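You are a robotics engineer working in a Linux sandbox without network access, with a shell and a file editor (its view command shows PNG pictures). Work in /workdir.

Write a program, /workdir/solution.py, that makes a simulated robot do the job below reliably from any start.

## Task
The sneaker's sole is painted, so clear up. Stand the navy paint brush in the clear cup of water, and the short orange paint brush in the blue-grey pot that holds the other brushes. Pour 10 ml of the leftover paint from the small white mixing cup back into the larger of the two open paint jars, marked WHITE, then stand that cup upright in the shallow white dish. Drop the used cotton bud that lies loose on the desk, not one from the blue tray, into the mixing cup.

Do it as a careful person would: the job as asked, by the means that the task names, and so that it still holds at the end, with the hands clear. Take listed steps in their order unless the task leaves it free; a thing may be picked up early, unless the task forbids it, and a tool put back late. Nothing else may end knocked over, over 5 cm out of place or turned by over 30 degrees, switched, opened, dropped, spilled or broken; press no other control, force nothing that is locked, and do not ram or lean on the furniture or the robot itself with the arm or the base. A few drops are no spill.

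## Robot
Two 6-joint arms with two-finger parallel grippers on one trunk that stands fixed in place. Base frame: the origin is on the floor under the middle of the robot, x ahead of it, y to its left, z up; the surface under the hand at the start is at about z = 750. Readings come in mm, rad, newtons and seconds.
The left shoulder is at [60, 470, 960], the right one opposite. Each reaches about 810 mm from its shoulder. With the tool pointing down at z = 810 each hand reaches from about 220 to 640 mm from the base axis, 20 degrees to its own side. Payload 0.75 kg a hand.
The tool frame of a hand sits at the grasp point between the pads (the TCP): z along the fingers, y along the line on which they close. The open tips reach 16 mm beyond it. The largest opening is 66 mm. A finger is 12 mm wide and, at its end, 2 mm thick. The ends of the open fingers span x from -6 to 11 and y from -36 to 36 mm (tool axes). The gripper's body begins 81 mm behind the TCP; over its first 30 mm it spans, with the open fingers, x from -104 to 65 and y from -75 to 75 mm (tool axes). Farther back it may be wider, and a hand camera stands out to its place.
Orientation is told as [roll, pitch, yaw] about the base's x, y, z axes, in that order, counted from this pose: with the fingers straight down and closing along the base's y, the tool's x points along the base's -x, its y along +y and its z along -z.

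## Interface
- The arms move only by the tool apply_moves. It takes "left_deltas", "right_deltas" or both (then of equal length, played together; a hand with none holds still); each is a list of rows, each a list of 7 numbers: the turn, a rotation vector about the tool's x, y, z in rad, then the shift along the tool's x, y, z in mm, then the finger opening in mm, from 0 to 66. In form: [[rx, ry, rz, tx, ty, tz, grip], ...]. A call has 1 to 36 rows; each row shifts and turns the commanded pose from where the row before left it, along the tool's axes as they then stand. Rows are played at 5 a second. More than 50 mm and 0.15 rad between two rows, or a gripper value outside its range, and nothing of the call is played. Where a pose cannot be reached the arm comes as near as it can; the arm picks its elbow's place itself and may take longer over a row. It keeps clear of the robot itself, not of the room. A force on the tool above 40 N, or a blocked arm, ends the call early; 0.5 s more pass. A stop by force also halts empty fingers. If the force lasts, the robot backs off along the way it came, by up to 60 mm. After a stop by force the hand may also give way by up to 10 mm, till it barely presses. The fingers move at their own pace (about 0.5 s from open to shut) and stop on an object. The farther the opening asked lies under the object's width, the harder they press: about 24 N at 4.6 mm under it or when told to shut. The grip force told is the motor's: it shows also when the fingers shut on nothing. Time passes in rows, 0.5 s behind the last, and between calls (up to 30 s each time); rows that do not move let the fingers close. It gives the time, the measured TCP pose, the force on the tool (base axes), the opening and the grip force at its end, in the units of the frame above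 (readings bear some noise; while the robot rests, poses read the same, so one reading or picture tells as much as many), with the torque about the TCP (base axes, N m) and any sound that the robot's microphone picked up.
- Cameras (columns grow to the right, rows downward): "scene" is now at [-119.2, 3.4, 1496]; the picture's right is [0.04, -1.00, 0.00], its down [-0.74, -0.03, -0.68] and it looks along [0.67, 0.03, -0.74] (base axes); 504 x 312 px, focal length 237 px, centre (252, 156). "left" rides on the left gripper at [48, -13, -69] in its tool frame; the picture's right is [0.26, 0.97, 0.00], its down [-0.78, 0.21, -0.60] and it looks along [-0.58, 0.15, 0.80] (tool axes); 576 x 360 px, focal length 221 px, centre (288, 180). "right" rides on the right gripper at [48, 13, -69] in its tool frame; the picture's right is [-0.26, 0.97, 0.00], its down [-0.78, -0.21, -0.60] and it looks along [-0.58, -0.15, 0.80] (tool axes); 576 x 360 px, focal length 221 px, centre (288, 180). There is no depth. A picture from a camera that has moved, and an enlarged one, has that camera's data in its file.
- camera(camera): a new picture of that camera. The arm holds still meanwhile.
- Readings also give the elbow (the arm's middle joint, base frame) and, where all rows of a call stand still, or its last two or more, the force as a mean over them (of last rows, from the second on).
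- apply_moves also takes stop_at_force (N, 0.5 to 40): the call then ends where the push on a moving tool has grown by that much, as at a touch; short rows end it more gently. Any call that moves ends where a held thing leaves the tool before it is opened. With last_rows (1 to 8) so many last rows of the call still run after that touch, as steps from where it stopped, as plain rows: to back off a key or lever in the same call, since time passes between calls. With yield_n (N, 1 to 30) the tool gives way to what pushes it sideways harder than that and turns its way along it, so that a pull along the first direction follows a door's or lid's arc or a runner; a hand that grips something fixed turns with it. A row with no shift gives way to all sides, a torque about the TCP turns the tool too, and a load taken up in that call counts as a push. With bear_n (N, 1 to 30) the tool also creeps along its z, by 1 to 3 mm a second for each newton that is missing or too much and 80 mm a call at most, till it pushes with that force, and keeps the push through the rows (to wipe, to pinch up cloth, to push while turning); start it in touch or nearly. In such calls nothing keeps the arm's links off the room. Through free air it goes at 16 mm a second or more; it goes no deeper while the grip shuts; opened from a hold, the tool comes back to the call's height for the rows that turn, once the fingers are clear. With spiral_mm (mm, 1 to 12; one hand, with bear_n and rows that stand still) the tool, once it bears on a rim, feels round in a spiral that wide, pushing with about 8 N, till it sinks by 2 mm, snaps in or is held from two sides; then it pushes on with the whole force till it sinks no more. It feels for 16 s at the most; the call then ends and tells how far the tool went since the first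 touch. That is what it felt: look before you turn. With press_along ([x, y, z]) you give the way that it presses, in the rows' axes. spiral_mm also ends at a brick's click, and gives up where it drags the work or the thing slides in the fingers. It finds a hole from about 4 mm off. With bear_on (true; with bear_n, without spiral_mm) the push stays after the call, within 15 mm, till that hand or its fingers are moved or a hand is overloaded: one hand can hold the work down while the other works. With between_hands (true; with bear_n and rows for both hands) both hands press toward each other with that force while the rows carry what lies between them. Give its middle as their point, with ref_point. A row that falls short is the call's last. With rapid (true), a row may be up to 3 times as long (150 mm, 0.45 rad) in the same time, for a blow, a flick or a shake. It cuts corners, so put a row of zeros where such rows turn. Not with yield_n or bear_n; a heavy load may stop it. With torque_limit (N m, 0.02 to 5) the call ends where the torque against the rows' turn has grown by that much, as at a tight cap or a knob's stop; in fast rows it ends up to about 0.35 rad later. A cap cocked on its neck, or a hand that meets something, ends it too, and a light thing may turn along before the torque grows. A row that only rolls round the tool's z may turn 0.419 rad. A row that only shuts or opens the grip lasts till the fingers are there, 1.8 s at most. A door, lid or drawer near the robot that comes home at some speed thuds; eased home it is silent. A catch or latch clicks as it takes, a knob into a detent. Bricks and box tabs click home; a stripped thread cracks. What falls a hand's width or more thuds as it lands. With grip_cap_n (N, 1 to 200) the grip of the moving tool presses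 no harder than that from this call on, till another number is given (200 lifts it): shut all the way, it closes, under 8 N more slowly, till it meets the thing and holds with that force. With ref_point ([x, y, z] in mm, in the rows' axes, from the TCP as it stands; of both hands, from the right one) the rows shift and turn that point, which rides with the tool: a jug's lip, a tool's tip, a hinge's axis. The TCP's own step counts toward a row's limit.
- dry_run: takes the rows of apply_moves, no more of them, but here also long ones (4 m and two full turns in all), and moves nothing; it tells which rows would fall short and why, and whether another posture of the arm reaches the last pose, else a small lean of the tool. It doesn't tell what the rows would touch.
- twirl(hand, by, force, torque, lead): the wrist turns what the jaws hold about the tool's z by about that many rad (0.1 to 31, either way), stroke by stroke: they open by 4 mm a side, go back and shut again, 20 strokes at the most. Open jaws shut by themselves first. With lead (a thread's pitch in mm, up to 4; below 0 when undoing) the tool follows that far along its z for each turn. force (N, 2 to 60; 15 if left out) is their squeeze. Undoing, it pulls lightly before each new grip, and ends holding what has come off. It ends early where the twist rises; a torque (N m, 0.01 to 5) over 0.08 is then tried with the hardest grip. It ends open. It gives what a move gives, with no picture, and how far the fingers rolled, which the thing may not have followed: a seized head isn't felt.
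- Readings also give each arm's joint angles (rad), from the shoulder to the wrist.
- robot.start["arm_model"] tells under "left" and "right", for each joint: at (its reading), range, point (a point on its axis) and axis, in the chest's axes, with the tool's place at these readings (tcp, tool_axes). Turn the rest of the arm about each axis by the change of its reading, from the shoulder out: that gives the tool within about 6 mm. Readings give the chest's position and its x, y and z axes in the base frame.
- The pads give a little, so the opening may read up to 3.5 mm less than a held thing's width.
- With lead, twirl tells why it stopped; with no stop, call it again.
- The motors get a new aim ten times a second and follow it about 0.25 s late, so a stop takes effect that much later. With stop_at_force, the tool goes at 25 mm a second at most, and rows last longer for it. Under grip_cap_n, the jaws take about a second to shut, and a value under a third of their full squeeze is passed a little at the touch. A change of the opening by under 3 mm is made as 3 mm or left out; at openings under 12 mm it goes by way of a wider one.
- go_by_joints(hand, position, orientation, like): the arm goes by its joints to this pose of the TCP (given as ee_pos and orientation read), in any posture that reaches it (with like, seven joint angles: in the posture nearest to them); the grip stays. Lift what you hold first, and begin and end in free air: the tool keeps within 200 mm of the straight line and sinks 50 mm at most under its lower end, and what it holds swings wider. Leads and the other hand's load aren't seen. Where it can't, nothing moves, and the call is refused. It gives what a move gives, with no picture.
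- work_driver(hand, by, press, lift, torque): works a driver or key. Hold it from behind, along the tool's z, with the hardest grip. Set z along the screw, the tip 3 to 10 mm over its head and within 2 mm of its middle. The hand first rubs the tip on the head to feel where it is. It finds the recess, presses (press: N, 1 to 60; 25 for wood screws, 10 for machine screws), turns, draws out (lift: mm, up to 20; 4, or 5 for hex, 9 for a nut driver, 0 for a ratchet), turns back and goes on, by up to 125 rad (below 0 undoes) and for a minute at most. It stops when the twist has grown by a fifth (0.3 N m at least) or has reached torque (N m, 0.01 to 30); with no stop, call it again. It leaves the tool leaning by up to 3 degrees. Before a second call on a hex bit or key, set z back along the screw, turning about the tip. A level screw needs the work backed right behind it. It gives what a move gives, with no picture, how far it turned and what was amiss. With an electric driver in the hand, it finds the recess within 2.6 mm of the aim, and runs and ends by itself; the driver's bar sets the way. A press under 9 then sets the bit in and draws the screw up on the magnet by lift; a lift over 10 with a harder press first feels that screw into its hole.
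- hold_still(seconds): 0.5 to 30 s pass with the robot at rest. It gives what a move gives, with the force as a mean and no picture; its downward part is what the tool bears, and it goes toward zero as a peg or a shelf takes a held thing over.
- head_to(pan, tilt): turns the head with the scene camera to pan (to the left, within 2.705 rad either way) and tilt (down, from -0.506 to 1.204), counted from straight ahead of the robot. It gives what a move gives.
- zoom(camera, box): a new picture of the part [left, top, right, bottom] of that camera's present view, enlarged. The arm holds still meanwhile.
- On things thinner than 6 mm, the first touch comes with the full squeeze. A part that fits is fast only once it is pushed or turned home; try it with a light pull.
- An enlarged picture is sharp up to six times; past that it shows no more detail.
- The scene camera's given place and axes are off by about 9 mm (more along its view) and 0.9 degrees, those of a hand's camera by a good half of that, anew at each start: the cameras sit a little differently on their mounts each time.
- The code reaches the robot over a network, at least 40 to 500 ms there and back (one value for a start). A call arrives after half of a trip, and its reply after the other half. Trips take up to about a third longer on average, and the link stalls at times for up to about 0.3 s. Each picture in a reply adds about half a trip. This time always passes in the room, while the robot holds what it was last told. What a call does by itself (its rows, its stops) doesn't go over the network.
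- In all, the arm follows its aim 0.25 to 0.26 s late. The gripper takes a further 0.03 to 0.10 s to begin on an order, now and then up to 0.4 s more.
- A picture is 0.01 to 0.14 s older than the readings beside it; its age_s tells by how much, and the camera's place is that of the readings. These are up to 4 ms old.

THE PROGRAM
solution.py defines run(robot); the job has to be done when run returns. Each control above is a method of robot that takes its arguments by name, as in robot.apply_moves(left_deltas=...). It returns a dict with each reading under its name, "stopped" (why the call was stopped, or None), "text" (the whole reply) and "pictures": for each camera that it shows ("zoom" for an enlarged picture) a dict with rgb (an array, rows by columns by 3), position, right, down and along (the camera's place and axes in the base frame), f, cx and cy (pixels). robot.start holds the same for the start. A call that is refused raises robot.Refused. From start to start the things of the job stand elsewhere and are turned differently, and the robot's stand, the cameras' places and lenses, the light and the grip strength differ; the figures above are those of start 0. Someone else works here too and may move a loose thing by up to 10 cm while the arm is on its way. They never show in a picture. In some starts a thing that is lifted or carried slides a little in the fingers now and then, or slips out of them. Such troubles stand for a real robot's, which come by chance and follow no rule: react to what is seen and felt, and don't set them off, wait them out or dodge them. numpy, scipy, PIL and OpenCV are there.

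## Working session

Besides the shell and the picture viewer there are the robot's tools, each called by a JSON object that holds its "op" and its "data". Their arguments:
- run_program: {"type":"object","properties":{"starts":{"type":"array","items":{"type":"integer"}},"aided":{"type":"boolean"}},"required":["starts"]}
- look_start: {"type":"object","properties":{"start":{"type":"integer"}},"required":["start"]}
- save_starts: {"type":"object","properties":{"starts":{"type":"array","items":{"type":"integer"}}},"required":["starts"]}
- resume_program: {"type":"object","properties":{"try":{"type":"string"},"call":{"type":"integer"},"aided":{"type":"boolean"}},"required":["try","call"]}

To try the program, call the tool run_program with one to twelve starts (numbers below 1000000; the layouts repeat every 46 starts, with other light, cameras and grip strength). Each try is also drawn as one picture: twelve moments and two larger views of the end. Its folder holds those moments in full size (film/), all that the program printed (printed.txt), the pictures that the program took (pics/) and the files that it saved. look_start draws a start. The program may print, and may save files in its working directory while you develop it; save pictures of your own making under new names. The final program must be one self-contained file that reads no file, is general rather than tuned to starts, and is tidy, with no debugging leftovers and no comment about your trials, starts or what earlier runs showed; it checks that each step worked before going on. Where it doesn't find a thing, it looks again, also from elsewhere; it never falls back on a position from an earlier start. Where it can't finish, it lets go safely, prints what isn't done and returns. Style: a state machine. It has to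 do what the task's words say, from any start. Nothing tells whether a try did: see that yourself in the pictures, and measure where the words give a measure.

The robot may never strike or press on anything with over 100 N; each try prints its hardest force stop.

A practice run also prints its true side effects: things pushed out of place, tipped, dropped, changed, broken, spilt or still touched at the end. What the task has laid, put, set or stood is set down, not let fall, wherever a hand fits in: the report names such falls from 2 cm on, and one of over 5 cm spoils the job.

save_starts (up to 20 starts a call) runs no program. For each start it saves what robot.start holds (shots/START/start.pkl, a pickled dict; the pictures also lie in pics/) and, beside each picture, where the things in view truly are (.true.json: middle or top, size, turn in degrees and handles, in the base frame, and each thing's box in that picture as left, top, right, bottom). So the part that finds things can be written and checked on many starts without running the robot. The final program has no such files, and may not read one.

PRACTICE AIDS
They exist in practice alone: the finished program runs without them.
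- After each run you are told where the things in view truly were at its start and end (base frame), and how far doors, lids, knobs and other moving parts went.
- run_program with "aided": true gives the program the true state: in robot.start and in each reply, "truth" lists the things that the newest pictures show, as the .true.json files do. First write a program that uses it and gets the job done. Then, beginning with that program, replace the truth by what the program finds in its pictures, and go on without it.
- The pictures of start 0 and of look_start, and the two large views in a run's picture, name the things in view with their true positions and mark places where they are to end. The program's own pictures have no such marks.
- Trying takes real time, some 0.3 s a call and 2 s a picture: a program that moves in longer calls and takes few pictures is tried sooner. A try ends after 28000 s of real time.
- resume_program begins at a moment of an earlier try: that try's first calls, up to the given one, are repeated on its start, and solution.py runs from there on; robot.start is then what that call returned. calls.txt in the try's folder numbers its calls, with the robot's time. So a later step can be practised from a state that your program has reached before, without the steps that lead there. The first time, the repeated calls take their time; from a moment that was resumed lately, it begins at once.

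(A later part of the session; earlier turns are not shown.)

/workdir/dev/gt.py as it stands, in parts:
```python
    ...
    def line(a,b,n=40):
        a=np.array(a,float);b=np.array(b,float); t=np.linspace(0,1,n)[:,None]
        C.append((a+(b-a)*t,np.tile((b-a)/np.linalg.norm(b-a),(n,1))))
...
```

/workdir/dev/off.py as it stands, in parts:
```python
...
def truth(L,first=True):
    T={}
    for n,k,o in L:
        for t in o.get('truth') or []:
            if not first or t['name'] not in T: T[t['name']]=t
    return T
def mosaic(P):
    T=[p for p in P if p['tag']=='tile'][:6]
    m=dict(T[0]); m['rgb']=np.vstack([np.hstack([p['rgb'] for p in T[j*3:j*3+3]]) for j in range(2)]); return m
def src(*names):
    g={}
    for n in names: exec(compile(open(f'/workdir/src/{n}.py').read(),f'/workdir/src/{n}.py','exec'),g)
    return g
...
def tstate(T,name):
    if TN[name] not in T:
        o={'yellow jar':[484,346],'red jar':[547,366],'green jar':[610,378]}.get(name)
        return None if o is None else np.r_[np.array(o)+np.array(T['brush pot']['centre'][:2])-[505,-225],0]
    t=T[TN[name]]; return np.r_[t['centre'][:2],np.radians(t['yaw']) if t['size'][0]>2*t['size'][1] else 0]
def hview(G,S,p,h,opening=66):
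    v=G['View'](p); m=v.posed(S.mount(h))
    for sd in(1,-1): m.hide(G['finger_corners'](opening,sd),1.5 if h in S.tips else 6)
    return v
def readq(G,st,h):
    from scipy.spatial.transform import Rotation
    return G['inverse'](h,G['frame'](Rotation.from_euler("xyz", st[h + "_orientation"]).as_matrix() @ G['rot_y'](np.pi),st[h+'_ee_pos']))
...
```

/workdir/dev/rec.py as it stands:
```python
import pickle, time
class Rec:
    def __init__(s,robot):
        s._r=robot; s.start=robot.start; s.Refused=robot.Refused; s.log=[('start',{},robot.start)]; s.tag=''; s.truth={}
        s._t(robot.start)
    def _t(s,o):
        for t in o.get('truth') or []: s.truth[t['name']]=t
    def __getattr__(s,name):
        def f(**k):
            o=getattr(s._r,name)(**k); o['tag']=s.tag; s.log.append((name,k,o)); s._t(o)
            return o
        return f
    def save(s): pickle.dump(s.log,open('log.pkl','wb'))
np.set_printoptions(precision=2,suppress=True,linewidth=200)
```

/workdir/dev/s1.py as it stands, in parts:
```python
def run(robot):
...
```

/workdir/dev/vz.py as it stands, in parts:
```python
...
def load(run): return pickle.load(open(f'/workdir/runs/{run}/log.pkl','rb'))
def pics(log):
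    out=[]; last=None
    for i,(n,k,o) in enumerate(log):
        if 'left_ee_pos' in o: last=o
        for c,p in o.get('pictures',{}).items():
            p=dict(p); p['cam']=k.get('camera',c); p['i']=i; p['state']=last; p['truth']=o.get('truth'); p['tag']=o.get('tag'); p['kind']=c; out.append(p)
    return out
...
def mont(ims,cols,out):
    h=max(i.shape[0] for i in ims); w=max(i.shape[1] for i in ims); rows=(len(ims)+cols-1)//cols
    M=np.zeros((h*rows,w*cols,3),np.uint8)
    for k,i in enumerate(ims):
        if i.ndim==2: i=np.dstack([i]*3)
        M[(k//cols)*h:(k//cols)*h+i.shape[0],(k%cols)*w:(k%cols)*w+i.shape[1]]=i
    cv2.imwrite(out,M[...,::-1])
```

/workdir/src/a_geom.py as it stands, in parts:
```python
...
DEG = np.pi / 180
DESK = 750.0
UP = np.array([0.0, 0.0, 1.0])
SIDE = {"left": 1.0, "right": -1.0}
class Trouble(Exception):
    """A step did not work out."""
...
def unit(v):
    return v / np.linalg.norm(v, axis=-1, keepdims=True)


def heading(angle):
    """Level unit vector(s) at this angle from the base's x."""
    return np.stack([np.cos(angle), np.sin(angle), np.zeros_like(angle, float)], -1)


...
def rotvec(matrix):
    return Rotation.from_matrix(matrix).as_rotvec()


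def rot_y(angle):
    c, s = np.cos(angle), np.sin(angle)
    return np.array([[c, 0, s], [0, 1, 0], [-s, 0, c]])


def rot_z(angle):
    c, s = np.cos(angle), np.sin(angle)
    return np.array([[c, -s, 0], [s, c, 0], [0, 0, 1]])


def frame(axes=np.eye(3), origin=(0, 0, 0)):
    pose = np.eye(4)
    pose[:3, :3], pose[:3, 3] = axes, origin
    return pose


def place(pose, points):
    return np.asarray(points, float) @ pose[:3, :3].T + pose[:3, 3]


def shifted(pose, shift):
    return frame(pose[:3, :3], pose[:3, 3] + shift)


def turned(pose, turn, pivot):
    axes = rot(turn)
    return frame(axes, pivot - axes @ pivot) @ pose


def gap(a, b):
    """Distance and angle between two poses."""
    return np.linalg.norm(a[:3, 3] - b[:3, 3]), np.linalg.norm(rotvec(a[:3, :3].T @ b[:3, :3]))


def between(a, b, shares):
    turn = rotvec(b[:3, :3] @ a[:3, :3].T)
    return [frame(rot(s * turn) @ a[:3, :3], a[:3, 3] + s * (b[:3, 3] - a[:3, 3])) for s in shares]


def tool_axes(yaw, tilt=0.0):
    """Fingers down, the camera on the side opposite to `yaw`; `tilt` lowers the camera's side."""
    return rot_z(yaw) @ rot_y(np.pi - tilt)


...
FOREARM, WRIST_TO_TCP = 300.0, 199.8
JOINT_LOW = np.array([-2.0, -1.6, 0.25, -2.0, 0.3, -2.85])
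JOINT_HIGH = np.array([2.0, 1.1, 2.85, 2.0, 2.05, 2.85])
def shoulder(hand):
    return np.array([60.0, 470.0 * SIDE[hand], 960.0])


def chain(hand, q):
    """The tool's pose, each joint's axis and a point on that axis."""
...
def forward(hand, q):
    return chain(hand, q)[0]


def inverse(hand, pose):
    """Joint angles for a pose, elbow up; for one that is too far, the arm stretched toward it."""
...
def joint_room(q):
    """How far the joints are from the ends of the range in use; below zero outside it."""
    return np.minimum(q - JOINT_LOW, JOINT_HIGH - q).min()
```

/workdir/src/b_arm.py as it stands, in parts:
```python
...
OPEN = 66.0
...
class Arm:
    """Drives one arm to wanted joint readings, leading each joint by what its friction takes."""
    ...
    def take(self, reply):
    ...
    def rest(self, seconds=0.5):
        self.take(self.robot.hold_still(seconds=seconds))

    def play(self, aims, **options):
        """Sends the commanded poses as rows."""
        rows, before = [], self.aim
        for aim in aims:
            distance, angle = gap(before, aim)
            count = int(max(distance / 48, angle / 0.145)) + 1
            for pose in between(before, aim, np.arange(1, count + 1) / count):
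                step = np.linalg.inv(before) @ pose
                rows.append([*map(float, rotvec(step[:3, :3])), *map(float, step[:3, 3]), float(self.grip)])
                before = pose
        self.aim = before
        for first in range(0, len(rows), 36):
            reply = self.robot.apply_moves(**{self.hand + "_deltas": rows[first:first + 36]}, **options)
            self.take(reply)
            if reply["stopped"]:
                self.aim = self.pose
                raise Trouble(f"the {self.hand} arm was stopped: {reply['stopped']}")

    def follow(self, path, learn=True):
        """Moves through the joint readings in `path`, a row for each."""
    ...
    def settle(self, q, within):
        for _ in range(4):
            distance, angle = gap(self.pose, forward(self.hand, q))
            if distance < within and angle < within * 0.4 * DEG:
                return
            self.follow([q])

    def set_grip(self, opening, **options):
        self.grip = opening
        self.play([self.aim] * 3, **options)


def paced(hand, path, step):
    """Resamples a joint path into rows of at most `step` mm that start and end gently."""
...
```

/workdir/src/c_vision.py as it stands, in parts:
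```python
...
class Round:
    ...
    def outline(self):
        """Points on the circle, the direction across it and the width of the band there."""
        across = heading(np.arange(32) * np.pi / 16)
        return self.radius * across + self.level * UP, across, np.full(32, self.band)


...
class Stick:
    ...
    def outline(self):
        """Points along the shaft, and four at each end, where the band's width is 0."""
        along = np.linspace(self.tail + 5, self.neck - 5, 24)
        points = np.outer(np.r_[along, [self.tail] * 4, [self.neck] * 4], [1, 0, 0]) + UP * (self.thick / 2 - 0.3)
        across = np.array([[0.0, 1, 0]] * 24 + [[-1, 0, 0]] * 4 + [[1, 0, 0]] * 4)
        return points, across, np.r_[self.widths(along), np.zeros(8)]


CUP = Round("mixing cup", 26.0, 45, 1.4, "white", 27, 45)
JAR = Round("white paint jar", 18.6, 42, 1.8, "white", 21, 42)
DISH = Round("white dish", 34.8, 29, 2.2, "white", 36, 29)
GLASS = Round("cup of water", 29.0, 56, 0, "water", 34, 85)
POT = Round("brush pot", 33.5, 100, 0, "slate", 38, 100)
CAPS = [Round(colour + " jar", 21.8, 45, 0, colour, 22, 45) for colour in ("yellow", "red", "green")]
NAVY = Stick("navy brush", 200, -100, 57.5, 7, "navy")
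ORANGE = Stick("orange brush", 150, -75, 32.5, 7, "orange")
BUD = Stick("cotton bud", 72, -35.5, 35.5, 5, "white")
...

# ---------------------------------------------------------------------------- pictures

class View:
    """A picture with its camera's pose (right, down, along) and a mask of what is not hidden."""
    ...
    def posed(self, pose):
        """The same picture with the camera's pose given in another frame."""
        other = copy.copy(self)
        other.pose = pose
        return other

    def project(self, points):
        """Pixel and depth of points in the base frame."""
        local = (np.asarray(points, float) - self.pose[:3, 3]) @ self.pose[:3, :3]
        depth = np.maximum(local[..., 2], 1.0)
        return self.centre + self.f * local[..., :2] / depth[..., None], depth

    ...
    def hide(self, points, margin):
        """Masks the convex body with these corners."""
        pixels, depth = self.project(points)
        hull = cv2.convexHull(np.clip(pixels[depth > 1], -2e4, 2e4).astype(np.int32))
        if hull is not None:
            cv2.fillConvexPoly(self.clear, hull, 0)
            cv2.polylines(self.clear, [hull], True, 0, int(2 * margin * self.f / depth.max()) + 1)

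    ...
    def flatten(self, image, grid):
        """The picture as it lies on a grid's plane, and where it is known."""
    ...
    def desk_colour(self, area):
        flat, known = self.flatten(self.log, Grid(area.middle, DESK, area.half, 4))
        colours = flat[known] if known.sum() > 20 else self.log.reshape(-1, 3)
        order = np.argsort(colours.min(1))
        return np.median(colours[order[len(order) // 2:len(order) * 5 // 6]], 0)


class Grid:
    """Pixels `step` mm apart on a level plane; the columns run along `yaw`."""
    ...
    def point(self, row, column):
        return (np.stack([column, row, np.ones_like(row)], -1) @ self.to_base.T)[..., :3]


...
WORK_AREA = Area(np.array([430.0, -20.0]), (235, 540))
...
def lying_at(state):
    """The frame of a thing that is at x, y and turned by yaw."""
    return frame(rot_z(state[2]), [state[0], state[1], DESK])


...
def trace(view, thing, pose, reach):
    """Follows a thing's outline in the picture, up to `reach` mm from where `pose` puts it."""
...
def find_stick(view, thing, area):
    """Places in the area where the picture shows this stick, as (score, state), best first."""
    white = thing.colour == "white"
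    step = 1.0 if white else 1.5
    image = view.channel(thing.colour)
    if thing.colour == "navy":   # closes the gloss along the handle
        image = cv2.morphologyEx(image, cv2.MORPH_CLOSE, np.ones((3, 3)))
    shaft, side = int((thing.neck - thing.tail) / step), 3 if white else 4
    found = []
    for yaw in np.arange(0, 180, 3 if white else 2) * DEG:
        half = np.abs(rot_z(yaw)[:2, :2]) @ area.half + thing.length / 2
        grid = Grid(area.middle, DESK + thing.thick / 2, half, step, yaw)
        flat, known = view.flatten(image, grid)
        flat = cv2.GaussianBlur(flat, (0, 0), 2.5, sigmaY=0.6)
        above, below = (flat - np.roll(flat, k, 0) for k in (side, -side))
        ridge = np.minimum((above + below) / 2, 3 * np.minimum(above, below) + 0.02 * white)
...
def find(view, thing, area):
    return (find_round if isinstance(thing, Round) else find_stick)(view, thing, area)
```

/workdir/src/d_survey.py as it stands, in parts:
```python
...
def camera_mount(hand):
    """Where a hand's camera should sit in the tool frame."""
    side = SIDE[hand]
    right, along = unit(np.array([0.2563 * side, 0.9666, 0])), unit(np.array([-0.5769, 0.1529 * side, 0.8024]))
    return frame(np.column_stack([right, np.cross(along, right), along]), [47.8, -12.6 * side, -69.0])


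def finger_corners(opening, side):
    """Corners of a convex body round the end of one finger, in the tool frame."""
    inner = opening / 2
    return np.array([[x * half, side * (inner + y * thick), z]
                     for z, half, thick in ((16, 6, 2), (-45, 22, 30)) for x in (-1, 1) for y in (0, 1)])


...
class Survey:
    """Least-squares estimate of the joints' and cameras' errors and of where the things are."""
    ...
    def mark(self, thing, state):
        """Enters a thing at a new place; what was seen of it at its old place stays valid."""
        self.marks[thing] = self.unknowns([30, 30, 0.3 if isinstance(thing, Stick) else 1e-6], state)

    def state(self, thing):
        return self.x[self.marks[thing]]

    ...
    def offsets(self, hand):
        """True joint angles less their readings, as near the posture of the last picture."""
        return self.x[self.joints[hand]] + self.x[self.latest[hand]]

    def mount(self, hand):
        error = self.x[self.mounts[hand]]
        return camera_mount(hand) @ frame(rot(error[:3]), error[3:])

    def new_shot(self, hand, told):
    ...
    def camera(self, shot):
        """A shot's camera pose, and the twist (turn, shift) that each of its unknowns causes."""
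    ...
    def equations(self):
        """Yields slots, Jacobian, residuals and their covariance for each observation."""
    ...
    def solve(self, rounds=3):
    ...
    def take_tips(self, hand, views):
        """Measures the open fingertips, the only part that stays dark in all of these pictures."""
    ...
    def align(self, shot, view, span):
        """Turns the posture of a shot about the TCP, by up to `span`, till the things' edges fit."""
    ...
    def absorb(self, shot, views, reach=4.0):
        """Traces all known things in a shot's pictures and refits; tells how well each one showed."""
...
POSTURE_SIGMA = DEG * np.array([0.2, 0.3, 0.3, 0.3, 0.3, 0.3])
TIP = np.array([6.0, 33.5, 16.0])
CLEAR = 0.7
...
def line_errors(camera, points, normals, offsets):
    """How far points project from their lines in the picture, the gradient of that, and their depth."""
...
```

View /workdir/tmp/004_start0_right.png

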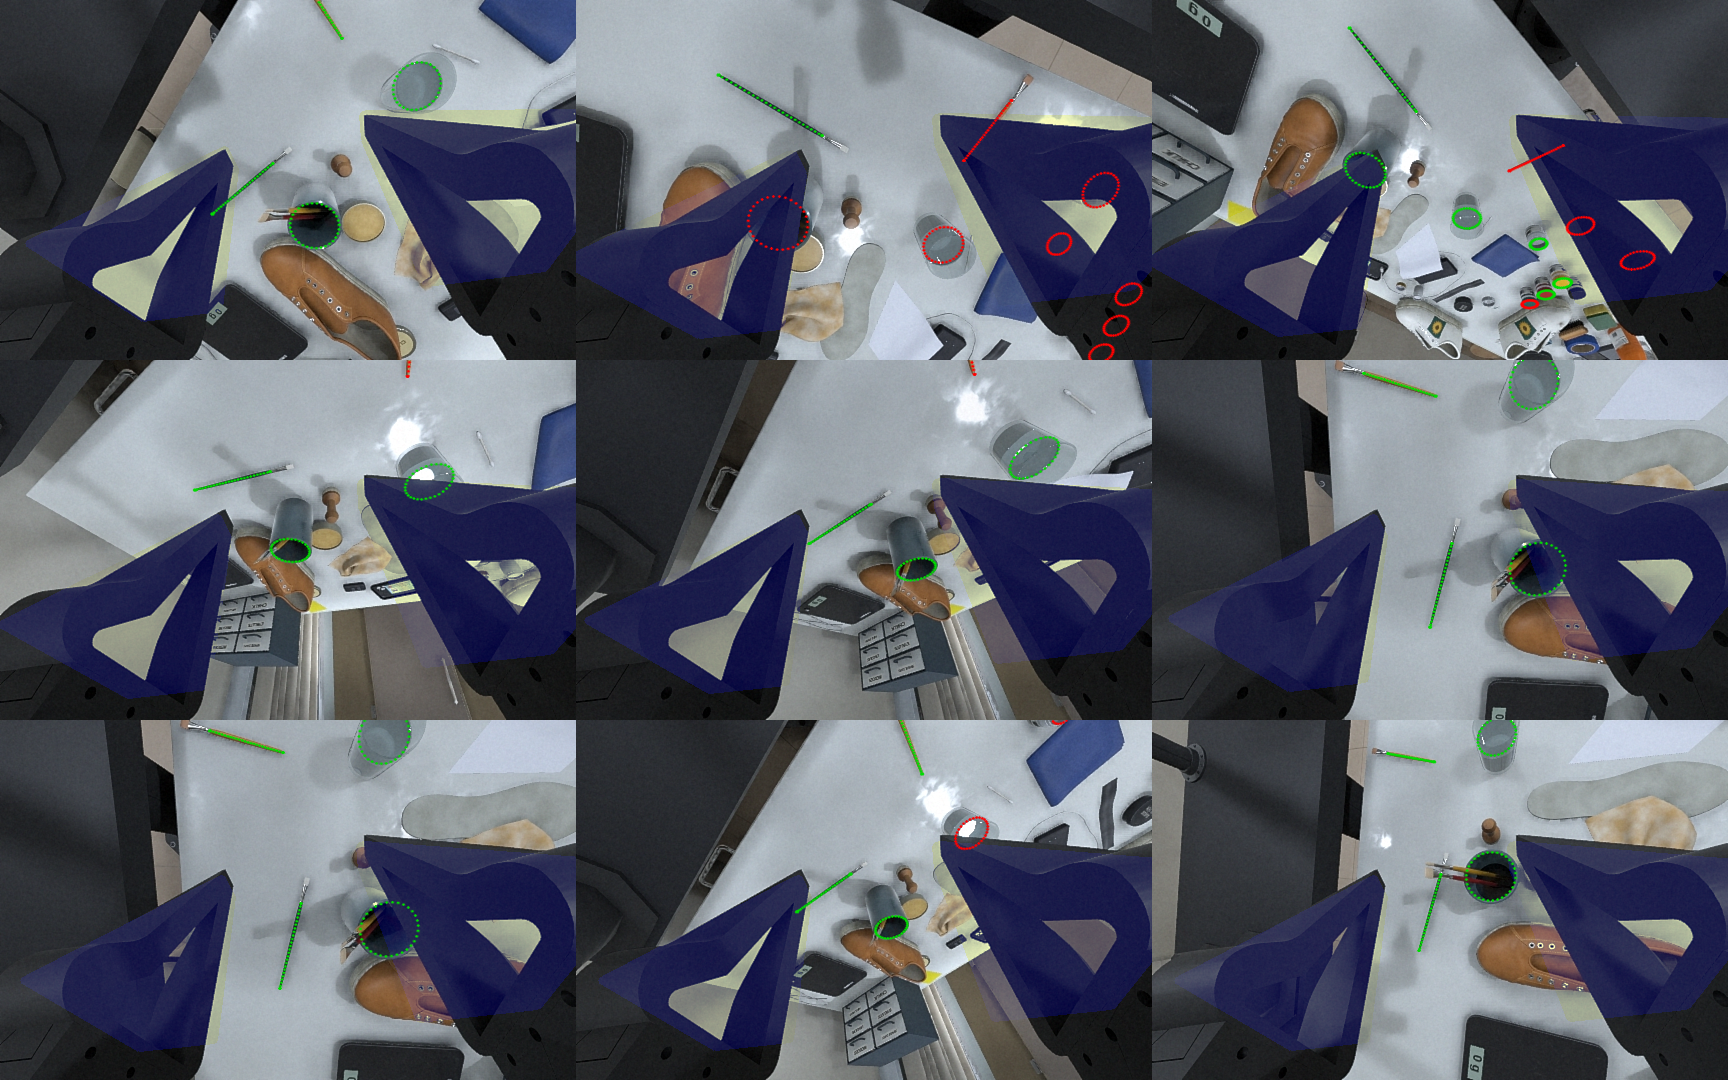

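```bash
cd /workdir; python - <<'E'
p='/workdir/src/d_survey.py'; s=open(p).read()
s=s.replace("((16, 6, 2), (-45, 22, 30))","((16, 7, 2), (-20, 18, 22), (-55, 24, 45))")
s=s.replace("TIP = np.array([6.0, 33.5, 16.0])","TIP = np.array([8.5, 33.5, 16.0])")
open(p,'w').write(s)
p='/workdir/src/c_vision.py'; s=open(p).read()
s=s.replace('"mixing cup", 26.0','"mixing cup", 26.3').replace('"cup of water", 29.0','"cup of water", 30.0').replace('" jar", 21.8','" jar", 21.4')
open(p,'w').write(s)
E
cat > tmp/b2.py <<'E'
from off import *
import time
G=src('a_geom','b_arm','c_vision','d_survey'); globals().update(G)
TH=[CUP,JAR,DISH,GLASS,POT,*CAPS,NAVY,ORANGE]
H=np.zeros((23,23)); B=np.zeros(23)
for run in['004_start0','004_start17']+[f'006_start{i}' for i in range(6)]:
    L=load(run); T=truth(L); P=pics(L); S=Survey()
    for th in TH: S.mark(th,tstate(T,th.name)); S.sigma[-3:-1]=.35
    if run[:3]=='006':
        v=View(mosaic(P)); q=View(pickle.load(open(f'tmp/head{run[-1]}.pkl','rb'))); d=np.linalg.inv(v.pose)@q.pose
        S.x[S.head]=np.r_[rotvec(d[:3,:3]),d[:3,3]]; sh=S.new_shot('head',v.pose); S.absorb(sh,[v])
    for h in SIDE:
        Q=[p for p in P if p['cam']==h][1:]
        S.take_tips(h,[View(p) for p in Q[:8]]); S.solve()
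        for i,p in enumerate(Q):
            v=hview(G,S,p,h); sh=S.new_shot(h,readq(G,p['state'],h)); v.pose=S.camera(sh)[0]
            S.align(sh,v,(9 if i<2 else 2.5)*DEG); best=S.absorb(sh,[v])
    n=len(S.x); M=np.zeros((n+23,n+23)); b=np.zeros(n+23); M[:n,:n]=np.diag(S.sigma**-2); b[:n]=(S.x-S.guess)/S.sigma**2
    obs=[(sh,sl,seen) for sh in S.shots for sl,seen in sh.traces]+[(h,None,s) for h,s in S.tips.items()]
    for (slots,J,e,C),(sh,sl,seen) in zip(S.equations(),obs):
        if sl is None:
            _,pull,_=line_errors(S.mount(sh),seen.points,seen.normals,seen.offsets); ex=pull*np.column_stack([np.ones(4),np.sign(seen.points[:,1]),np.ones(4)]); es=n+20+np.arange(3)
        else:
            k=[i for i,t in enumerate(TH) if S.marks[t][0]==sl[0]][0]; ly=lying_at(S.x[sl]); pts=place(ly,seen.points)
            _,pull,_=line_errors(S.camera(sh)[0],pts,seen.normals,seen.offsets)
            rad=unit((pts-ly[:3,3])*[1,1,0]); ex=np.column_stack([(pull*rad).sum(1),pull[:,2]]); es=n+2*k+np.arange(2)
        J=np.hstack([J,ex]); slots=np.r_[slots,es]; W=np.linalg.solve(C,J).T; M[np.ix_(slots,slots)]+=W@J; b[slots]+=W@e
    K=np.linalg.solve(M[:n,:n],np.column_stack([M[:n,n:],b[:n]])); H+=M[n:,n:]-M[n:,:n]@K[:,:-1]; B+=b[n:]-M[n:,:n]@K[:,-1]
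    print(run,[(S.x[S.joints[h]]/DEG).round(1) for h in SIDE],[S.x[S.mounts[h]][3:].round(1) for h in SIDE],min(len(s.traces) for s in S.shots))
pr=np.full(23,1/9.); pr[[1,3,5,9]]=1/.3**2; pr[22]=1/.5**2
H+=np.diag(pr); d=-np.linalg.solve(H,B); sd=np.sqrt(np.diag(np.linalg.inv(H)))
for k,t in enumerate(TH): print(t.name,d[2*k:2*k+2],sd[2*k:2*k+2])
print('tip',d[20:],sd[20:])
E
./py tmp/b2.py
```

```text
004_start0 [array([-1.9, -0.6,  1.1,  5.3, -1.6,  1.8]), array([-0.1,  0.4, -0.4, -0.6,  0.8,  2.4])] [array([ 1.8, -0.2,  2.3]), array([-2.8,  2.3, -9. ])] 2
004_start17 [array([-2.6,  0.4, -0.6,  5.9,  1.2, -0.3]), array([ 0.2, -0.2,  0.8, -0.2, -1.4,  3.3])] [array([-2.7,  1.6, -7.4]), array([-3.4,  0.3,  2.2])] 2
006_start0 [array([-2.2, -0.4,  0.8,  5.7, -1.1,  1.3]), array([-0.8,  0.8, -0.9,  0.2,  1.2,  1.4])] [array([ 1.4, -1.1,  2.4]), array([-1.9,  3.5, -9.4])] 1
006_start1 [array([ 0. , -0.4,  0.8,  1.8, -2. ,  3. ]), array([-1.7,  0.1, -0.2,  3. ,  1.3, -0.1])] [array([0.8, 1.5, 5.2]), array([  0.9,   1.5, -10.4])] 2
006_start2 [array([ 0.7,  0.9, -1.1, -1.5,  0.6,  3. ]), array([-1.5,  1.2, -1.4,  2.7,  2.1,  0.4])] [array([ 4.7, -0.4,  0. ]), array([-4. , -1.1,  0.9])] 2
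006_start3 [array([ 2.6,  1.1, -1. , -4.7, -0.8,  2.2]), array([ 1. ,  0.2,  0.3, -0.9, -1.5,  0.1])] [array([-1.8,  2.2, -0.9]), array([ 2.2, -4.8,  0.7])] 2
006_start4 [array([ 0.1,  1.5, -2.4, -0.6,  1.8, -2.1]), array([-0. , -0.7,  1.5,  1.4, -2.7, -1.5])] [array([-1.7,  0. ,  5.2]), array([-3.2,  0.5,  4.5])] 2
006_start5 [array([-1.1,  0.8, -0.8,  1.9,  1.6, -2.4]), array([ 0.1,  0.5, -0.3, -0.3, -0.1, -0. ])] [array([-3.1, -0.3,  8. ]), array([1.6, 0.9, 1.8])] 1
mixing cup [0.05 0.6 ] [0.03 0.16]
white paint jar [0.15 0.59] [0.03 0.17]
white dish [ 0.04 -0.11] [0.04 0.19]
cup of water [0.24 2.98] [0.04 0.19]
brush pot [ 0.07 -0.43] [0.05 0.22]
yellow jar [-0.56 -1.49] [0.07 0.26]
red jar [-0.27 -0.69] [0.09 0.28]
green jar [-0.41 -0.45] [0.1  0.31]
navy brush [-0.49 -0.65] [0.13 0.29]
orange brush [-0.41 -0.86] [0.09 0.2 ]
tip [-0.26 -0.16  0.02] [0.31 0.23 0.47]
```

```bash
cd /workdir; python - <<'E'
import re
p='/workdir/src/c_vision.py'; s=open(p).read()
s=s.replace('"mixing cup", 26.3, 45,','"mixing cup", 26.3, 45.3,').replace('"white paint jar", 18.6, 42,','"white paint jar", 18.75, 42.3,').replace('"cup of water", 30.0, 56','"cup of water", 30.2, 59').replace('" jar", 21.4, 45','" jar", 21.0, 44.2')
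s=s.replace("UP * (self.thick / 2 - 0.3)","UP * (self.thick / 2 - 0.5)")
s=s.replace('''    shaft, side = int(''','''    tint = view.log - view.desk_colour(area)
    plain = np.float32((np.ptp(tint, axis=2) < 0.25) & (tint.min(2) > -0.65))
    if white:   # it lies on the bare desk
        view = view.posed(view.pose)
        view.clear = view.clear & (cv2.blur(plain, (9, 9)) > 0.85)
    shaft, side = int(''')
open(p,'w').write(s)
p='/workdir/src/d_survey.py'; s=open(p).read()
s=s.replace("TIP = np.array([8.5, 33.5, 16.0])","TIP = np.array([8.3, 33.3, 16.0])")
open(p,'w').write(s)
p='/workdir/src/a_geom.py'; s=open(p).read()
s=s.replace("JOINT_LOW = np.array([-2.0, -1.6, 0.25,","JOINT_LOW = np.array([-2.0, -1.6, 0.5,")
open(p,'w').write(s)
p='/workdir/src/b_arm.py'; s=open(p).read()
s=s.replace('''    def play(self''','''    def go_afresh(self, pose):
        """Goes to a pose that is given outright, after which the commanded pose is known exactly."""
        angles = Rotation.from_matrix(pose[:3, :3] @ rot_y(np.pi)).as_euler("xyz")
        self.take(self.robot.go_by_joints(hand=self.hand, position=pose[:3, 3].tolist(), orientation=angles.tolist(),
                                          like=np.insert(inverse(self.hand, pose), 2, 0).tolist()))
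        self.aim = pose

    def play(self''',1)
open(p,'w').write(s)
E
cat > src/e_rig.py <<'E'
# ---------------------------------------------------------------------------- seeing and moving among the things

PARKED = {hand: frame(tool_axes(0), [300, 470 * side, 1050]) for hand, side in SIDE.items()}
NO_LOAD = np.zeros((0, 4))


def hand_balls(hand, opening):
    """Balls (x, y, z, radius) that cover a gripper in its tool frame; the first four are the fingers' ends."""
    half, side = opening / 2, SIDE[hand]
    fingers = [(2, way * (half + y), z, r) for y, z, r in ((1, 11, 6), (3, 0, 8), (7, -17, 13), (12, -40, 19),
                                                           (14, -65, 22)) for way in (1, -1)]
    body = [(0, 55, -95, 25), (0, -55, -95, 25), (0, 20, -103, 32), (0, -20, -103, 32), (50, -13 * side, -78, 19),
            (38, -13 * side, -102, 22), (-89, 0, -110, 28), (-52, 0, -110, 25), (0, 0, -135, 42), (0, 0, -170, 38)]
    return np.array(fingers + body, float)


def rod(start, end, radius):
    """A row of balls."""
    points = np.linspace(start, end, int(np.linalg.norm(np.subtract(end, start)) / 14) + 2)
    return np.column_stack([points, np.full(len(points), radius)])


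def clutter_columns(view):
    """Upright cylinders (x, y, radius, foot, top) wherever the picture allows for something that stands."""
    tint = cv2.GaussianBlur(view.log, (0, 0), 1.5) - view.desk_colour(WORK_AREA)
    cloth = tint[..., 2] - tint[..., 1] > 0.35
    solid = ((np.ptp(tint, axis=2) > 0.3) | (tint.max(2) < -0.85)) & ~cloth
    solid = cv2.morphologyEx(solid.astype(np.uint8), cv2.MORPH_CLOSE, np.ones((3, 3)))
    solid = cv2.morphologyEx(solid, cv2.MORPH_OPEN, cv2.getStructuringElement(cv2.MORPH_ELLIPSE, (15, 15)))
    heights = np.arange(8, 110, 10)
    grids = [Grid([420, 0], DESK + height, (320, 640), 12) for height in heights]
    filled = np.array([view.flatten(solid, grid)[0] > 0 for grid in grids])
    counts = np.maximum(np.cumprod(filled, 0).sum(0), (np.cumprod(filled[2:], 0).sum(0) + 2) * filled[2] * filled[3])
    rows, columns = np.nonzero(counts)
    return np.column_stack([grids[0].point(rows, columns)[:, :2], np.full((len(rows), 2), [8, DESK]),
                            DESK + heights[counts[rows, columns] - 1] + 2])


class Rig:
    """The robot, with what it knows of its own errors and of the desk."""

    def __init__(self, robot):
        self.robot = robot
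        self.arms = {hand: Arm(robot, hand) for hand in SIDE}
        self.survey = Survey()
        self.clutter = np.zeros((0, 5))
        self.standing = {}                              # vessel: balls round what stands in it, from its foot
        self.loads = {hand: NO_LOAD for hand in SIDE}   # balls round what a hand holds, in its tool frame
        self.wide = None

    # -------- where things are

    def tool(self, hand):
        return forward(hand, self.arms[hand].q + self.survey.offsets(hand))

    def joints(self, hand, pose):
        """The readings at which the tool truly has this pose."""
        return inverse(hand, pose) - self.survey.offsets(hand)

    def obstacles(self, ignore=()):
        """Upright cylinders round everything on the desk."""
        parts = [self.clutter]
        for thing in self.survey.marks:
            if thing in ignore:
                continue
            spot = self.survey.spot(thing)
            if isinstance(thing, Round):
                parts.append([[*spot[:2], thing.girth, DESK, DESK + thing.height]])
                balls = self.standing.get(thing, NO_LOAD) + np.r_[spot, 0]
            else:
                ends = place(lying_at(self.survey.state(thing)), np.outer([-0.5, 0.5], [thing.length, 0, 0]))
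                balls = rod(*(ends + 2 * UP), 5)
            parts.append(np.column_stack([balls[:, [0, 1, 3]], balls[:, 2] - balls[:, 3], balls[:, 2] + balls[:, 3]]))
        return np.vstack(parts)

    def balls(self, hand, q, opening):
        """Balls round the hand and the forearm at these readings."""
        tool, _, points = chain(hand, q + self.survey.offsets(hand))
        own = hand_balls(hand, opening)
        forearm = np.column_stack([np.linspace(points[3], points[2], 5), np.full(5, 42)])
        return tool, np.vstack([np.column_stack([place(tool, own[:, :3]), own[:, 3]]), forearm])

    def clearance(self, hand, q, obstacles, opening=None, load=NO_LOAD):
        """Least distance of the arm and its load from the obstacles and, but for the fingers, from the desk."""
        tool, balls = self.balls(hand, q, self.arms[hand].grip if opening is None else opening)
        above_desk = (balls[10:, 2] - balls[10:, 3]).min() - DESK
        balls = np.vstack([balls, np.column_stack([place(tool, load[:, :3]), load[:, 3]])])
        return min(above_desk, distance_to(balls, obstacles))

    # -------- moving

    def straight(self, hand, start, end):
        distance, angle = gap(start, end)
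        shares = np.linspace(0, 1, int(max(distance / 15, angle / 0.08)) + 2)
        return [self.joints(hand, pose) for pose in between(start, end, shares)]

    def swing(self, hand, start, end, level):
        """Joint paths between two poses; a `level` one only turns the tool about the vertical."""
        first, last = self.joints(hand, start), self.joints(hand, end)
        shares = np.linspace(0, 1, int(np.abs(last - first).max() / 0.07) + 2)
        if not level:
            return [[first + share * (last - first) for share in shares]]
        turn = rotvec(end[:3, :3] @ start[:3, :3].T)[2]
        paths = []
        for yaw in (turn, turn - 2 * np.pi * np.sign(turn)):
            shares = np.linspace(0, 1, int(max(abs(yaw) / 0.08, gap(start, end)[0] / 15)) + 2)
            unturned = between(start, frame(rot_z(-yaw) @ end[:3, :3], end[:3, 3]), shares)
            paths.append([self.joints(hand, frame(rot_z(share * yaw) @ pose[:3, :3], pose[:3, 3]))
                          for share, pose in zip(shares, unturned)])
        return paths

    def raised(self, hand, pose, height):
        """The pose lifted to that height, and drawn toward the shoulder as far as the reach demands."""
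        inward = unit((shoulder(hand) - pose[:3, 3]) * [1, 1, 0])
        for back in range(0, 240, 15):
            lifted = shifted(pose, UP * max(height - pose[2, 3], 0) + inward * back)
            if self.joints(hand, lifted)[2] > JOINT_LOW[2]:
                return lifted
        return pose

    def route(self, hand, goal, level=False):
        """The lowest joint path to the goal that keeps well clear of everything."""
        start, obstacles, load = self.tool(hand), self.obstacles(), self.loads[hand]

        def room(q):
            tool = forward(hand, q + self.survey.offsets(hand))
            lowest = min([place(tool, TIP * [0, 0, 1])[2], *(place(tool, load[:, :3])[:, 2] - load[:, 3])])
            return min(self.clearance(hand, q, obstacles, load=load), lowest - DESK)

        ends = [(pose, room(self.joints(hand, pose))) for pose in (start, goal)]
        least = min(0.0, *(joint_room(self.joints(hand, pose)) for pose, _ in ends)) - 0.05
        best = (-np.inf, None)
        for height in (0, 850, 890, 930, 970, 1010, 1060, 1120):
            up, over = (self.raised(hand, pose, height) if height else pose for pose in (start, goal))
            for middle in self.swing(hand, up, over, level):
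                path = self.straight(hand, start, up)[:-1] + middle + self.straight(hand, over, goal)[1:]
                if min(map(joint_room, path)) < least or np.abs(np.diff(path, axis=0)).max() > 0.45:
                    continue
                spare = np.inf
                for q in path:   # near a tight end the path may be as tight as that end
                    spot = forward(hand, q + self.survey.offsets(hand))[:3, 3]
                    wanted = min(30, *(there - 3 + 0.15 * np.linalg.norm(spot - pose[:3, 3]) for pose, there in ends))
                    spare = min(spare, room(q) - wanted)
                if spare >= 0:
                    return path
                best = max(best, (spare, path), key=lambda option: option[0])
        if best[0] < -12:
            raise Trouble(f"no clear way for the {hand} arm")
        return best[1]

    def travel(self, hand, goal, level=False, within=None):
        arm = self.arms[hand]
        path = self.route(hand, goal, level)
        arm.follow(paced(hand, path, 16 if level else 32))
        if within:
            arm.settle(path[-1], within)

    def slide(self, hand, goal, step=12, within=None):
        """Moves in a straight line."""
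        arm, path = self.arms[hand], self.straight(hand, self.tool(hand), goal)
        arm.follow(paced(hand, path, step))
        if within:
            arm.settle(path[-1], within)

    def park(self, hand):
        if gap(self.arms[hand].pose, PARKED[hand])[0] > 30:
            self.travel(hand, forward(hand, inverse(hand, PARKED[hand]) + self.survey.offsets(hand)))
            self.arms[hand].go_afresh(PARKED[hand])

    # -------- looking

    def enlarged(self, camera, view, points, most=6.0):
        """A new picture of the part of `view` that holds these points."""
        pixels, size = view.project(points)[0], np.array(view.rgb.shape[1::-1], float)
        half = size / 2 * np.clip((np.ptp(pixels, axis=0) / size).max(), 1 / most, 1)
        middle = np.clip((pixels.min(0) + pixels.max(0)) / 2, half, size - half)
        box = np.round(np.r_[middle - half, middle + half], 1).tolist()
        return View(self.robot.zoom(camera=camera, box=box)["pictures"]["zoom"])

    def head_view(self, area):
        """The head's picture of an area, pieced together from enlarged ones."""
        wide = self.wide
        corners = [[*(area.middle + np.multiply(area.half, way)), z] for way in itertools.product((1, -1), repeat=2)
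                   for z in (DESK, DESK + 60)]
        pixels, size = wide.project(corners)[0], np.array(wide.rgb.shape[1::-1])
        low, high = np.maximum(pixels.min(0), 0), np.minimum(pixels.max(0), size)
        tile = size / np.clip(round(900 / wide.f), 3, 5)
        counts = np.ceil((high - low) / tile - 0.1).clip(1).astype(int)
        origin = np.clip((low + high - counts * tile) / 2, 0, np.maximum(size - counts * tile, 0)).round()
        tiles = [[self.robot.zoom(camera="scene", box=np.r_[origin + tile * [i, j], origin + tile * [i + 1, j + 1]]
                                  .round(1).tolist())["pictures"]["zoom"] for i in range(counts[0])]
                 for j in range(counts[1])]
        view = View({**tiles[0][0], "rgb": np.vstack([np.hstack([tile["rgb"] for tile in row]) for row in tiles])})
        shot = self.survey.new_shot("head", view.pose)
        view.pose = self.survey.camera(shot)[0]
        for hand, arm in self.arms.items():
            for *middle, radius in self.balls(hand, arm.q, arm.grip)[1]:
                pixel, depth = view.project(middle)
                cv2.circle(view.clear, pixel.clip(-2e4, 2e4).astype(int).tolist(), int(view.f * radius / depth), 0, -1)
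        return shot, view

    def picture(self, hand):
        """The arm's readings at rest and the picture of its camera."""
        self.arms[hand].rest()
        return self.arms[hand].q, View(self.robot.camera(camera=hand)["pictures"][hand])

    def mask_fingers(self, hand, view, opening):
        own = view.posed(self.survey.mount(hand))
        for side in (1, -1):
            own.hide(finger_corners(opening, side), 1.5)

    def look(self, hand, detail=None):
        """Looks with a hand's camera, closer at the points `detail`; gives the views and each thing's trace."""
        q, view = self.picture(hand)
        shot = self.survey.new_shot(hand, q)
        view.pose = self.survey.camera(shot)[0]
        views = [view] if detail is None else [view, self.enlarged(hand, view, detail, 3.0)]
        for view in views:
            self.mask_fingers(hand, view, self.arms[hand].width)
        return views, self.survey.absorb(shot, views, 7.0)

    def viewpoint(self, hand, spot, yaw, tilt, distance):
        """The pose from which the camera has this spot just above the fingertips."""
        axes = tool_axes(yaw, tilt)
        sight = unit(np.array([-0.28, 0.075 * SIDE[hand], 1.0]))
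        return frame(axes, spot - axes @ (camera_mount(hand)[:3, 3] + distance * sight))

    def free_viewpoint(self, hand, spot, turn, tilt, distance, margin=25):
        """The nearest to the wanted viewpoint that the arm can take; `turn` counts from the arm's own direction."""
        outward, obstacles = np.arctan2(*(spot - shoulder(hand))[1::-1]), self.obstacles()
        options = itertools.product(np.arange(-120, 121, 15) * DEG, np.arange(-30, 46, 5) * DEG, range(0, 200, 15))
        for yaw, lean, more in sorted(options, key=lambda o: abs(o[0] - turn) + 2 * abs(o[1] - tilt) + o[2] / 60):
            pose = self.viewpoint(hand, spot, outward + yaw, lean, distance + more)
            q = self.joints(hand, pose)
            if joint_room(q) > 0.05 and self.clearance(hand, q, obstacles, load=self.loads[hand]) > margin:
                return pose
        raise Trouble(f"the {hand} arm has no view of {spot.round()}")

    def calibrate(self, hand, spot):
        """Finds an arm's errors from pictures of the things round this spot."""
        pictures = []
        for views in (((0, 0, 300), (70, -15, 290), (0, -30, 280), (-70, -10, 290)), ((35, 10, 360), (-35, -20, 360))):
            for turn, tilt, distance in views:
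                self.travel(hand, self.free_viewpoint(hand, spot, turn * DEG, tilt * DEG, distance, 45))
                pictures.append(self.picture(hand))
            self.survey.take_tips(hand, [view for _, view in pictures])
            self.survey.solve()
            for _, view in pictures:
                self.mask_fingers(hand, view, OPEN)
            for first in range(len(pictures)):
                trial, matches = copy.deepcopy(self.survey), []
                for count, (q, view) in enumerate(pictures[first:] + pictures[:first]):
                    shot = trial.new_shot(hand, q)
                    view.pose = trial.camera(shot)[0]
                    trial.align(shot, view, (9, 4, 2.5)[min(count, 2)] * DEG)
                    matches += [seen.quality > CLEAR for thing, seen in trial.absorb(shot, [view]).items()
                                if seen.shown > 0.5 and thing is not BUD]
                if sum(matches) >= max(9, 0.7 * len(matches)):
                    self.survey = trial
                    return
        raise Trouble(f"the {hand} camera's pictures do not fit the head's")


def distance_to(balls, cylinders):
    low, high = (balls[:, :2] - balls[:, 3:]).min(0) - 90, (balls[:, :2] + balls[:, 3:]).max(0) + 90
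    near = cylinders[((cylinders[:, :2] > low) & (cylinders[:, :2] < high)).all(1)]
    if not len(near):
        return 50.0
    x, y, z, radius = balls.T[:, :, None]
    beside = np.hypot(x - near[:, 0], y - near[:, 1]) - near[:, 2]
    above = np.maximum(z - near[:, 4], near[:, 3] - z)
    outside = np.hypot(np.maximum(beside, 0), np.maximum(above, 0)) + np.minimum(np.maximum(beside, above), 0)
    return min(50.0, (outside - radius).min())


E
cat > dev/p1.py <<'E'
LOG=open('dbg.txt','w')
def dbg(*a): print(*a,file=LOG,flush=True)
def first_look(rig):
    r=rig.robot
    for h in SIDE: rig.arms[h].go_afresh(PARKED[h])
    r.head_to(pan=0,tilt=0.95); rig.wide=View(r.camera(camera='scene')['pictures']['scene'])
    r.tag='tile'; shot,v=rig.head_view(WORK_AREA); r.tag=''
    for th in [CUP,JAR,DISH,GLASS,POT,*CAPS,NAVY,ORANGE]:
        F=find(v,th,WORK_AREA)
        if F: rig.survey.mark(th,F[0][1])
    rig.survey.absorb(shot,[v]); rig.clutter=clutter_columns(v)
def run(robot):
    r=Rec(robot); rig=Rig(r); h='left'; arm=rig.arms[h]
    try:
        first_look(rig); S=rig.survey
        r.tag='cal'; rig.calibrate(h,np.mean([S.spot(t,30) for t in(CUP,JAR,DISH)],0)); S=rig.survey
        dbg('off',S.x[S.joints[h]]/DEG)
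        def around(th,k=1.25): return place(lying_at(S.state(th)),th.outline()[0]*[k,k,1])
        def levels(things):
          for th in things:
            for turn,tilt,d in((0,-12,150),(30,10,150),(-40,25,150)):
                rig.travel(h,rig.free_viewpoint(h,S.spot(th,35),turn*DEG,tilt*DEG,d,15)); r.tag='lev '+th.name
                V,seen=rig.look(h,np.vstack([around(th),around(th)-UP*45])); dbg(th.name,seen[th].quality,seen[th].shift,S.state(th)); r.log[-1][2]['est']=(V[-1].pose,S.state(th))
            r.tag='head '+th.name; rig.park(h); rig.enlarged('scene',rig.wide,S.spot(th,25)[None])
        levels((DISH,JAR,CUP))
        tau=28*DEG
        def cupframe(spot,yaw,theta):  # tool pose with the lip at spot
            T=frame(tool_axes(yaw,tau),spot-26.5*heading(yaw)-4*UP); return turned(T,theta*heading(yaw+np.pi/2),spot)
        def grasp(yaw): return frame(tool_axes(yaw,tau),S.spot(CUP,41))
        ob=rig.obstacles([CUP]); yaws=np.arange(0,360,10)*DEG
        def val(T,ob,op): q=rig.joints(h,T); return min(rig.clearance(h,q,ob,op),100*joint_room(q))
        yaw=max(yaws,key=lambda y:min(val(grasp(y),ob,66),val(shifted(grasp(y),UP*45),ob,66)))
        rig.travel(h,shifted(grasp(yaw),UP*45),within=2); r.tag='pre'; V,seen=rig.look(h); dbg('pre',seen[CUP].quality,seen[CUP].shift)
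        rig.slide(h,shifted(grasp(yaw),UP*25),within=1.5); rig.slide(h,grasp(yaw),6,within=1.5); dbg('at',rig.tool(h)[:3,3]-grasp(yaw)[:3,3],arm.force)
        r.tag='at'; rig.look(h); cup=lying_at(S.state(CUP))
        arm.set_grip(0,grip_cap_n=10); dbg('grip',arm.width,r.log[-1][2]['text']); r.tag='held'; r.camera(camera=h)
        hold=np.linalg.inv(rig.tool(h))@cup; del S.marks[CUP]
        rig.slide(h,shifted(rig.tool(h),UP*60),8); r.camera(camera=h); dbg('lifted',arm.width)
        rig.loads[h]=np.array([[*place(hold,[0,0,z]),27] for z in(20,30)])
        def pour(yaw,th): return cupframe(S.spot(JAR,42+np.clip(25*np.tan(np.clip(85*DEG-th,0,1.4))+8,12,56))-4*heading(yaw),yaw,th)
        ob=rig.obstacles(); yaw=max(yaws,key=lambda y:min(val(pour(y,t*DEG),ob,54) for t in(0,30,60,85))); dbg('pour yaw',yaw/DEG,[val(pour(yaw,t*DEG),ob,54) for t in(0,30,60,85)])
        rig.travel(h,pour(yaw,0),level=True)
        def tilt(a,b,step):
            path=[rig.joints(h,pour(yaw,t*DEG)) for t in np.linspace(a,b,12)]; arm.follow(paced(h,path,step)); 
        def snap(t,head=True):
            T=rig.tool(h); r.tag=f'pour {t}'; v=View(r.camera(camera=h)['pictures'][h]); r.log[-1][2]['est']=(T@S.mount(h),T@hold,S.state(JAR))
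            if head: rig.enlarged('scene',rig.wide,S.spot(JAR,45)[None])
            dbg(t,'clock',arm.clock,'tilt %.1f'%(np.arccos((T@hold)[2,2])/DEG),'lip err',T[:3,3]-pour(yaw,t*DEG)[:3,3],arm.width,r.log[-3][2]['text'][-120:] if 0 else '')
        prev=0
        for t in(30,45,55,60,64,67,70,73,76):
            tilt(prev,t,10); arm.rest(1.0); snap(t); prev=t
        arm.rest(5); snap(76); tilt(76,45,14); snap(45); tilt(45,0,14); snap(0)
        rig.travel(h,frame(tool_axes(yaw,tau),S.spot(DISH,41+50)),level=True,within=2)
        rig.slide(h,frame(tool_axes(yaw,tau),S.spot(DISH,41+7)),6,within=1.5); r.tag='set'; r.camera(camera=h); dbg('set',arm.force)
        arm.set_grip(66); rig.slide(h,shifted(rig.tool(h),UP*50),10); rig.loads[h]=NO_LOAD
        S.mark(CUP,S.state(DISH)); del S.marks[DISH]
        levels((JAR,CUP))
    finally:
        r.save(); pickle.dump({k:v for k,v in rig.survey.__dict__.items() if k in('x',)},open('sv.pkl','wb'))
E
cat > mk <<'E'
#!/bin/bash
cd /workdir; cat src/a_geom.py src/b_arm.py src/c_vision.py src/d_survey.py src/e_rig.py "$@" > solution.py
E
chmod +x mk; ./mk dev/rec.py dev/p1.py
cat > tmp/c1.py <<'E'
from off import *
G=src('a_geom','b_arm','c_vision','d_survey','e_rig'); globals().update(G)
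ims=[]
for s in range(6):
    L=load(f'006_start{s}'); T=truth(L); v=View(pickle.load(open(f'tmp/head{s}.pkl','rb')))
    C=clutter_columns(v); g=Grid([420,0],DESK,(640,320),2.2,-np.pi/2); im=np.ascontiguousarray(v.flatten(v.rgb,g)[0][::-1])
    for x,y,r,a,b in C: cv2.circle(im,(int((640-y)/2.2),int((740-x)/2.2)),2,(int((b-750)*2.3),0,int(255-(b-750)*2.3)),-1)
    ims.append(im); F=find(v,BUD,WORK_AREA); print(len(C),[(round(float(sc),2),(st-tstate(T,'cotton bud'))[:2].round()) for sc,st in F[:3]])
mont(ims,3,'tmp/a.png')
E
./py tmp/c1.py
```

```text
1765 [(0.89, array([   3., -355.])), (0.77, array([  19., -282.])), (0.71, array([1., 1.]))]
1708 [(0.77, array([ -38., -297.])), (0.75, array([ 1., -0.])), (0.71, array([108.,  58.]))]
1793 [(0.81, array([2., 2.])), (0.69, array([104.,  11.])), (0.69, array([ 103., -361.]))]
1766 [(1.0, array([ -49., -353.])), (0.94, array([2., 1.])), (0.78, array([  95., -380.]))]
1714 [(0.92, array([ -58., -302.])), (0.85, array([-0.,  2.])), (0.72, array([ -34., -233.]))]
1756 [(0.94, array([  72., -322.])), (0.85, array([  54., -396.])), (0.69, array([198., -46.]))]
```

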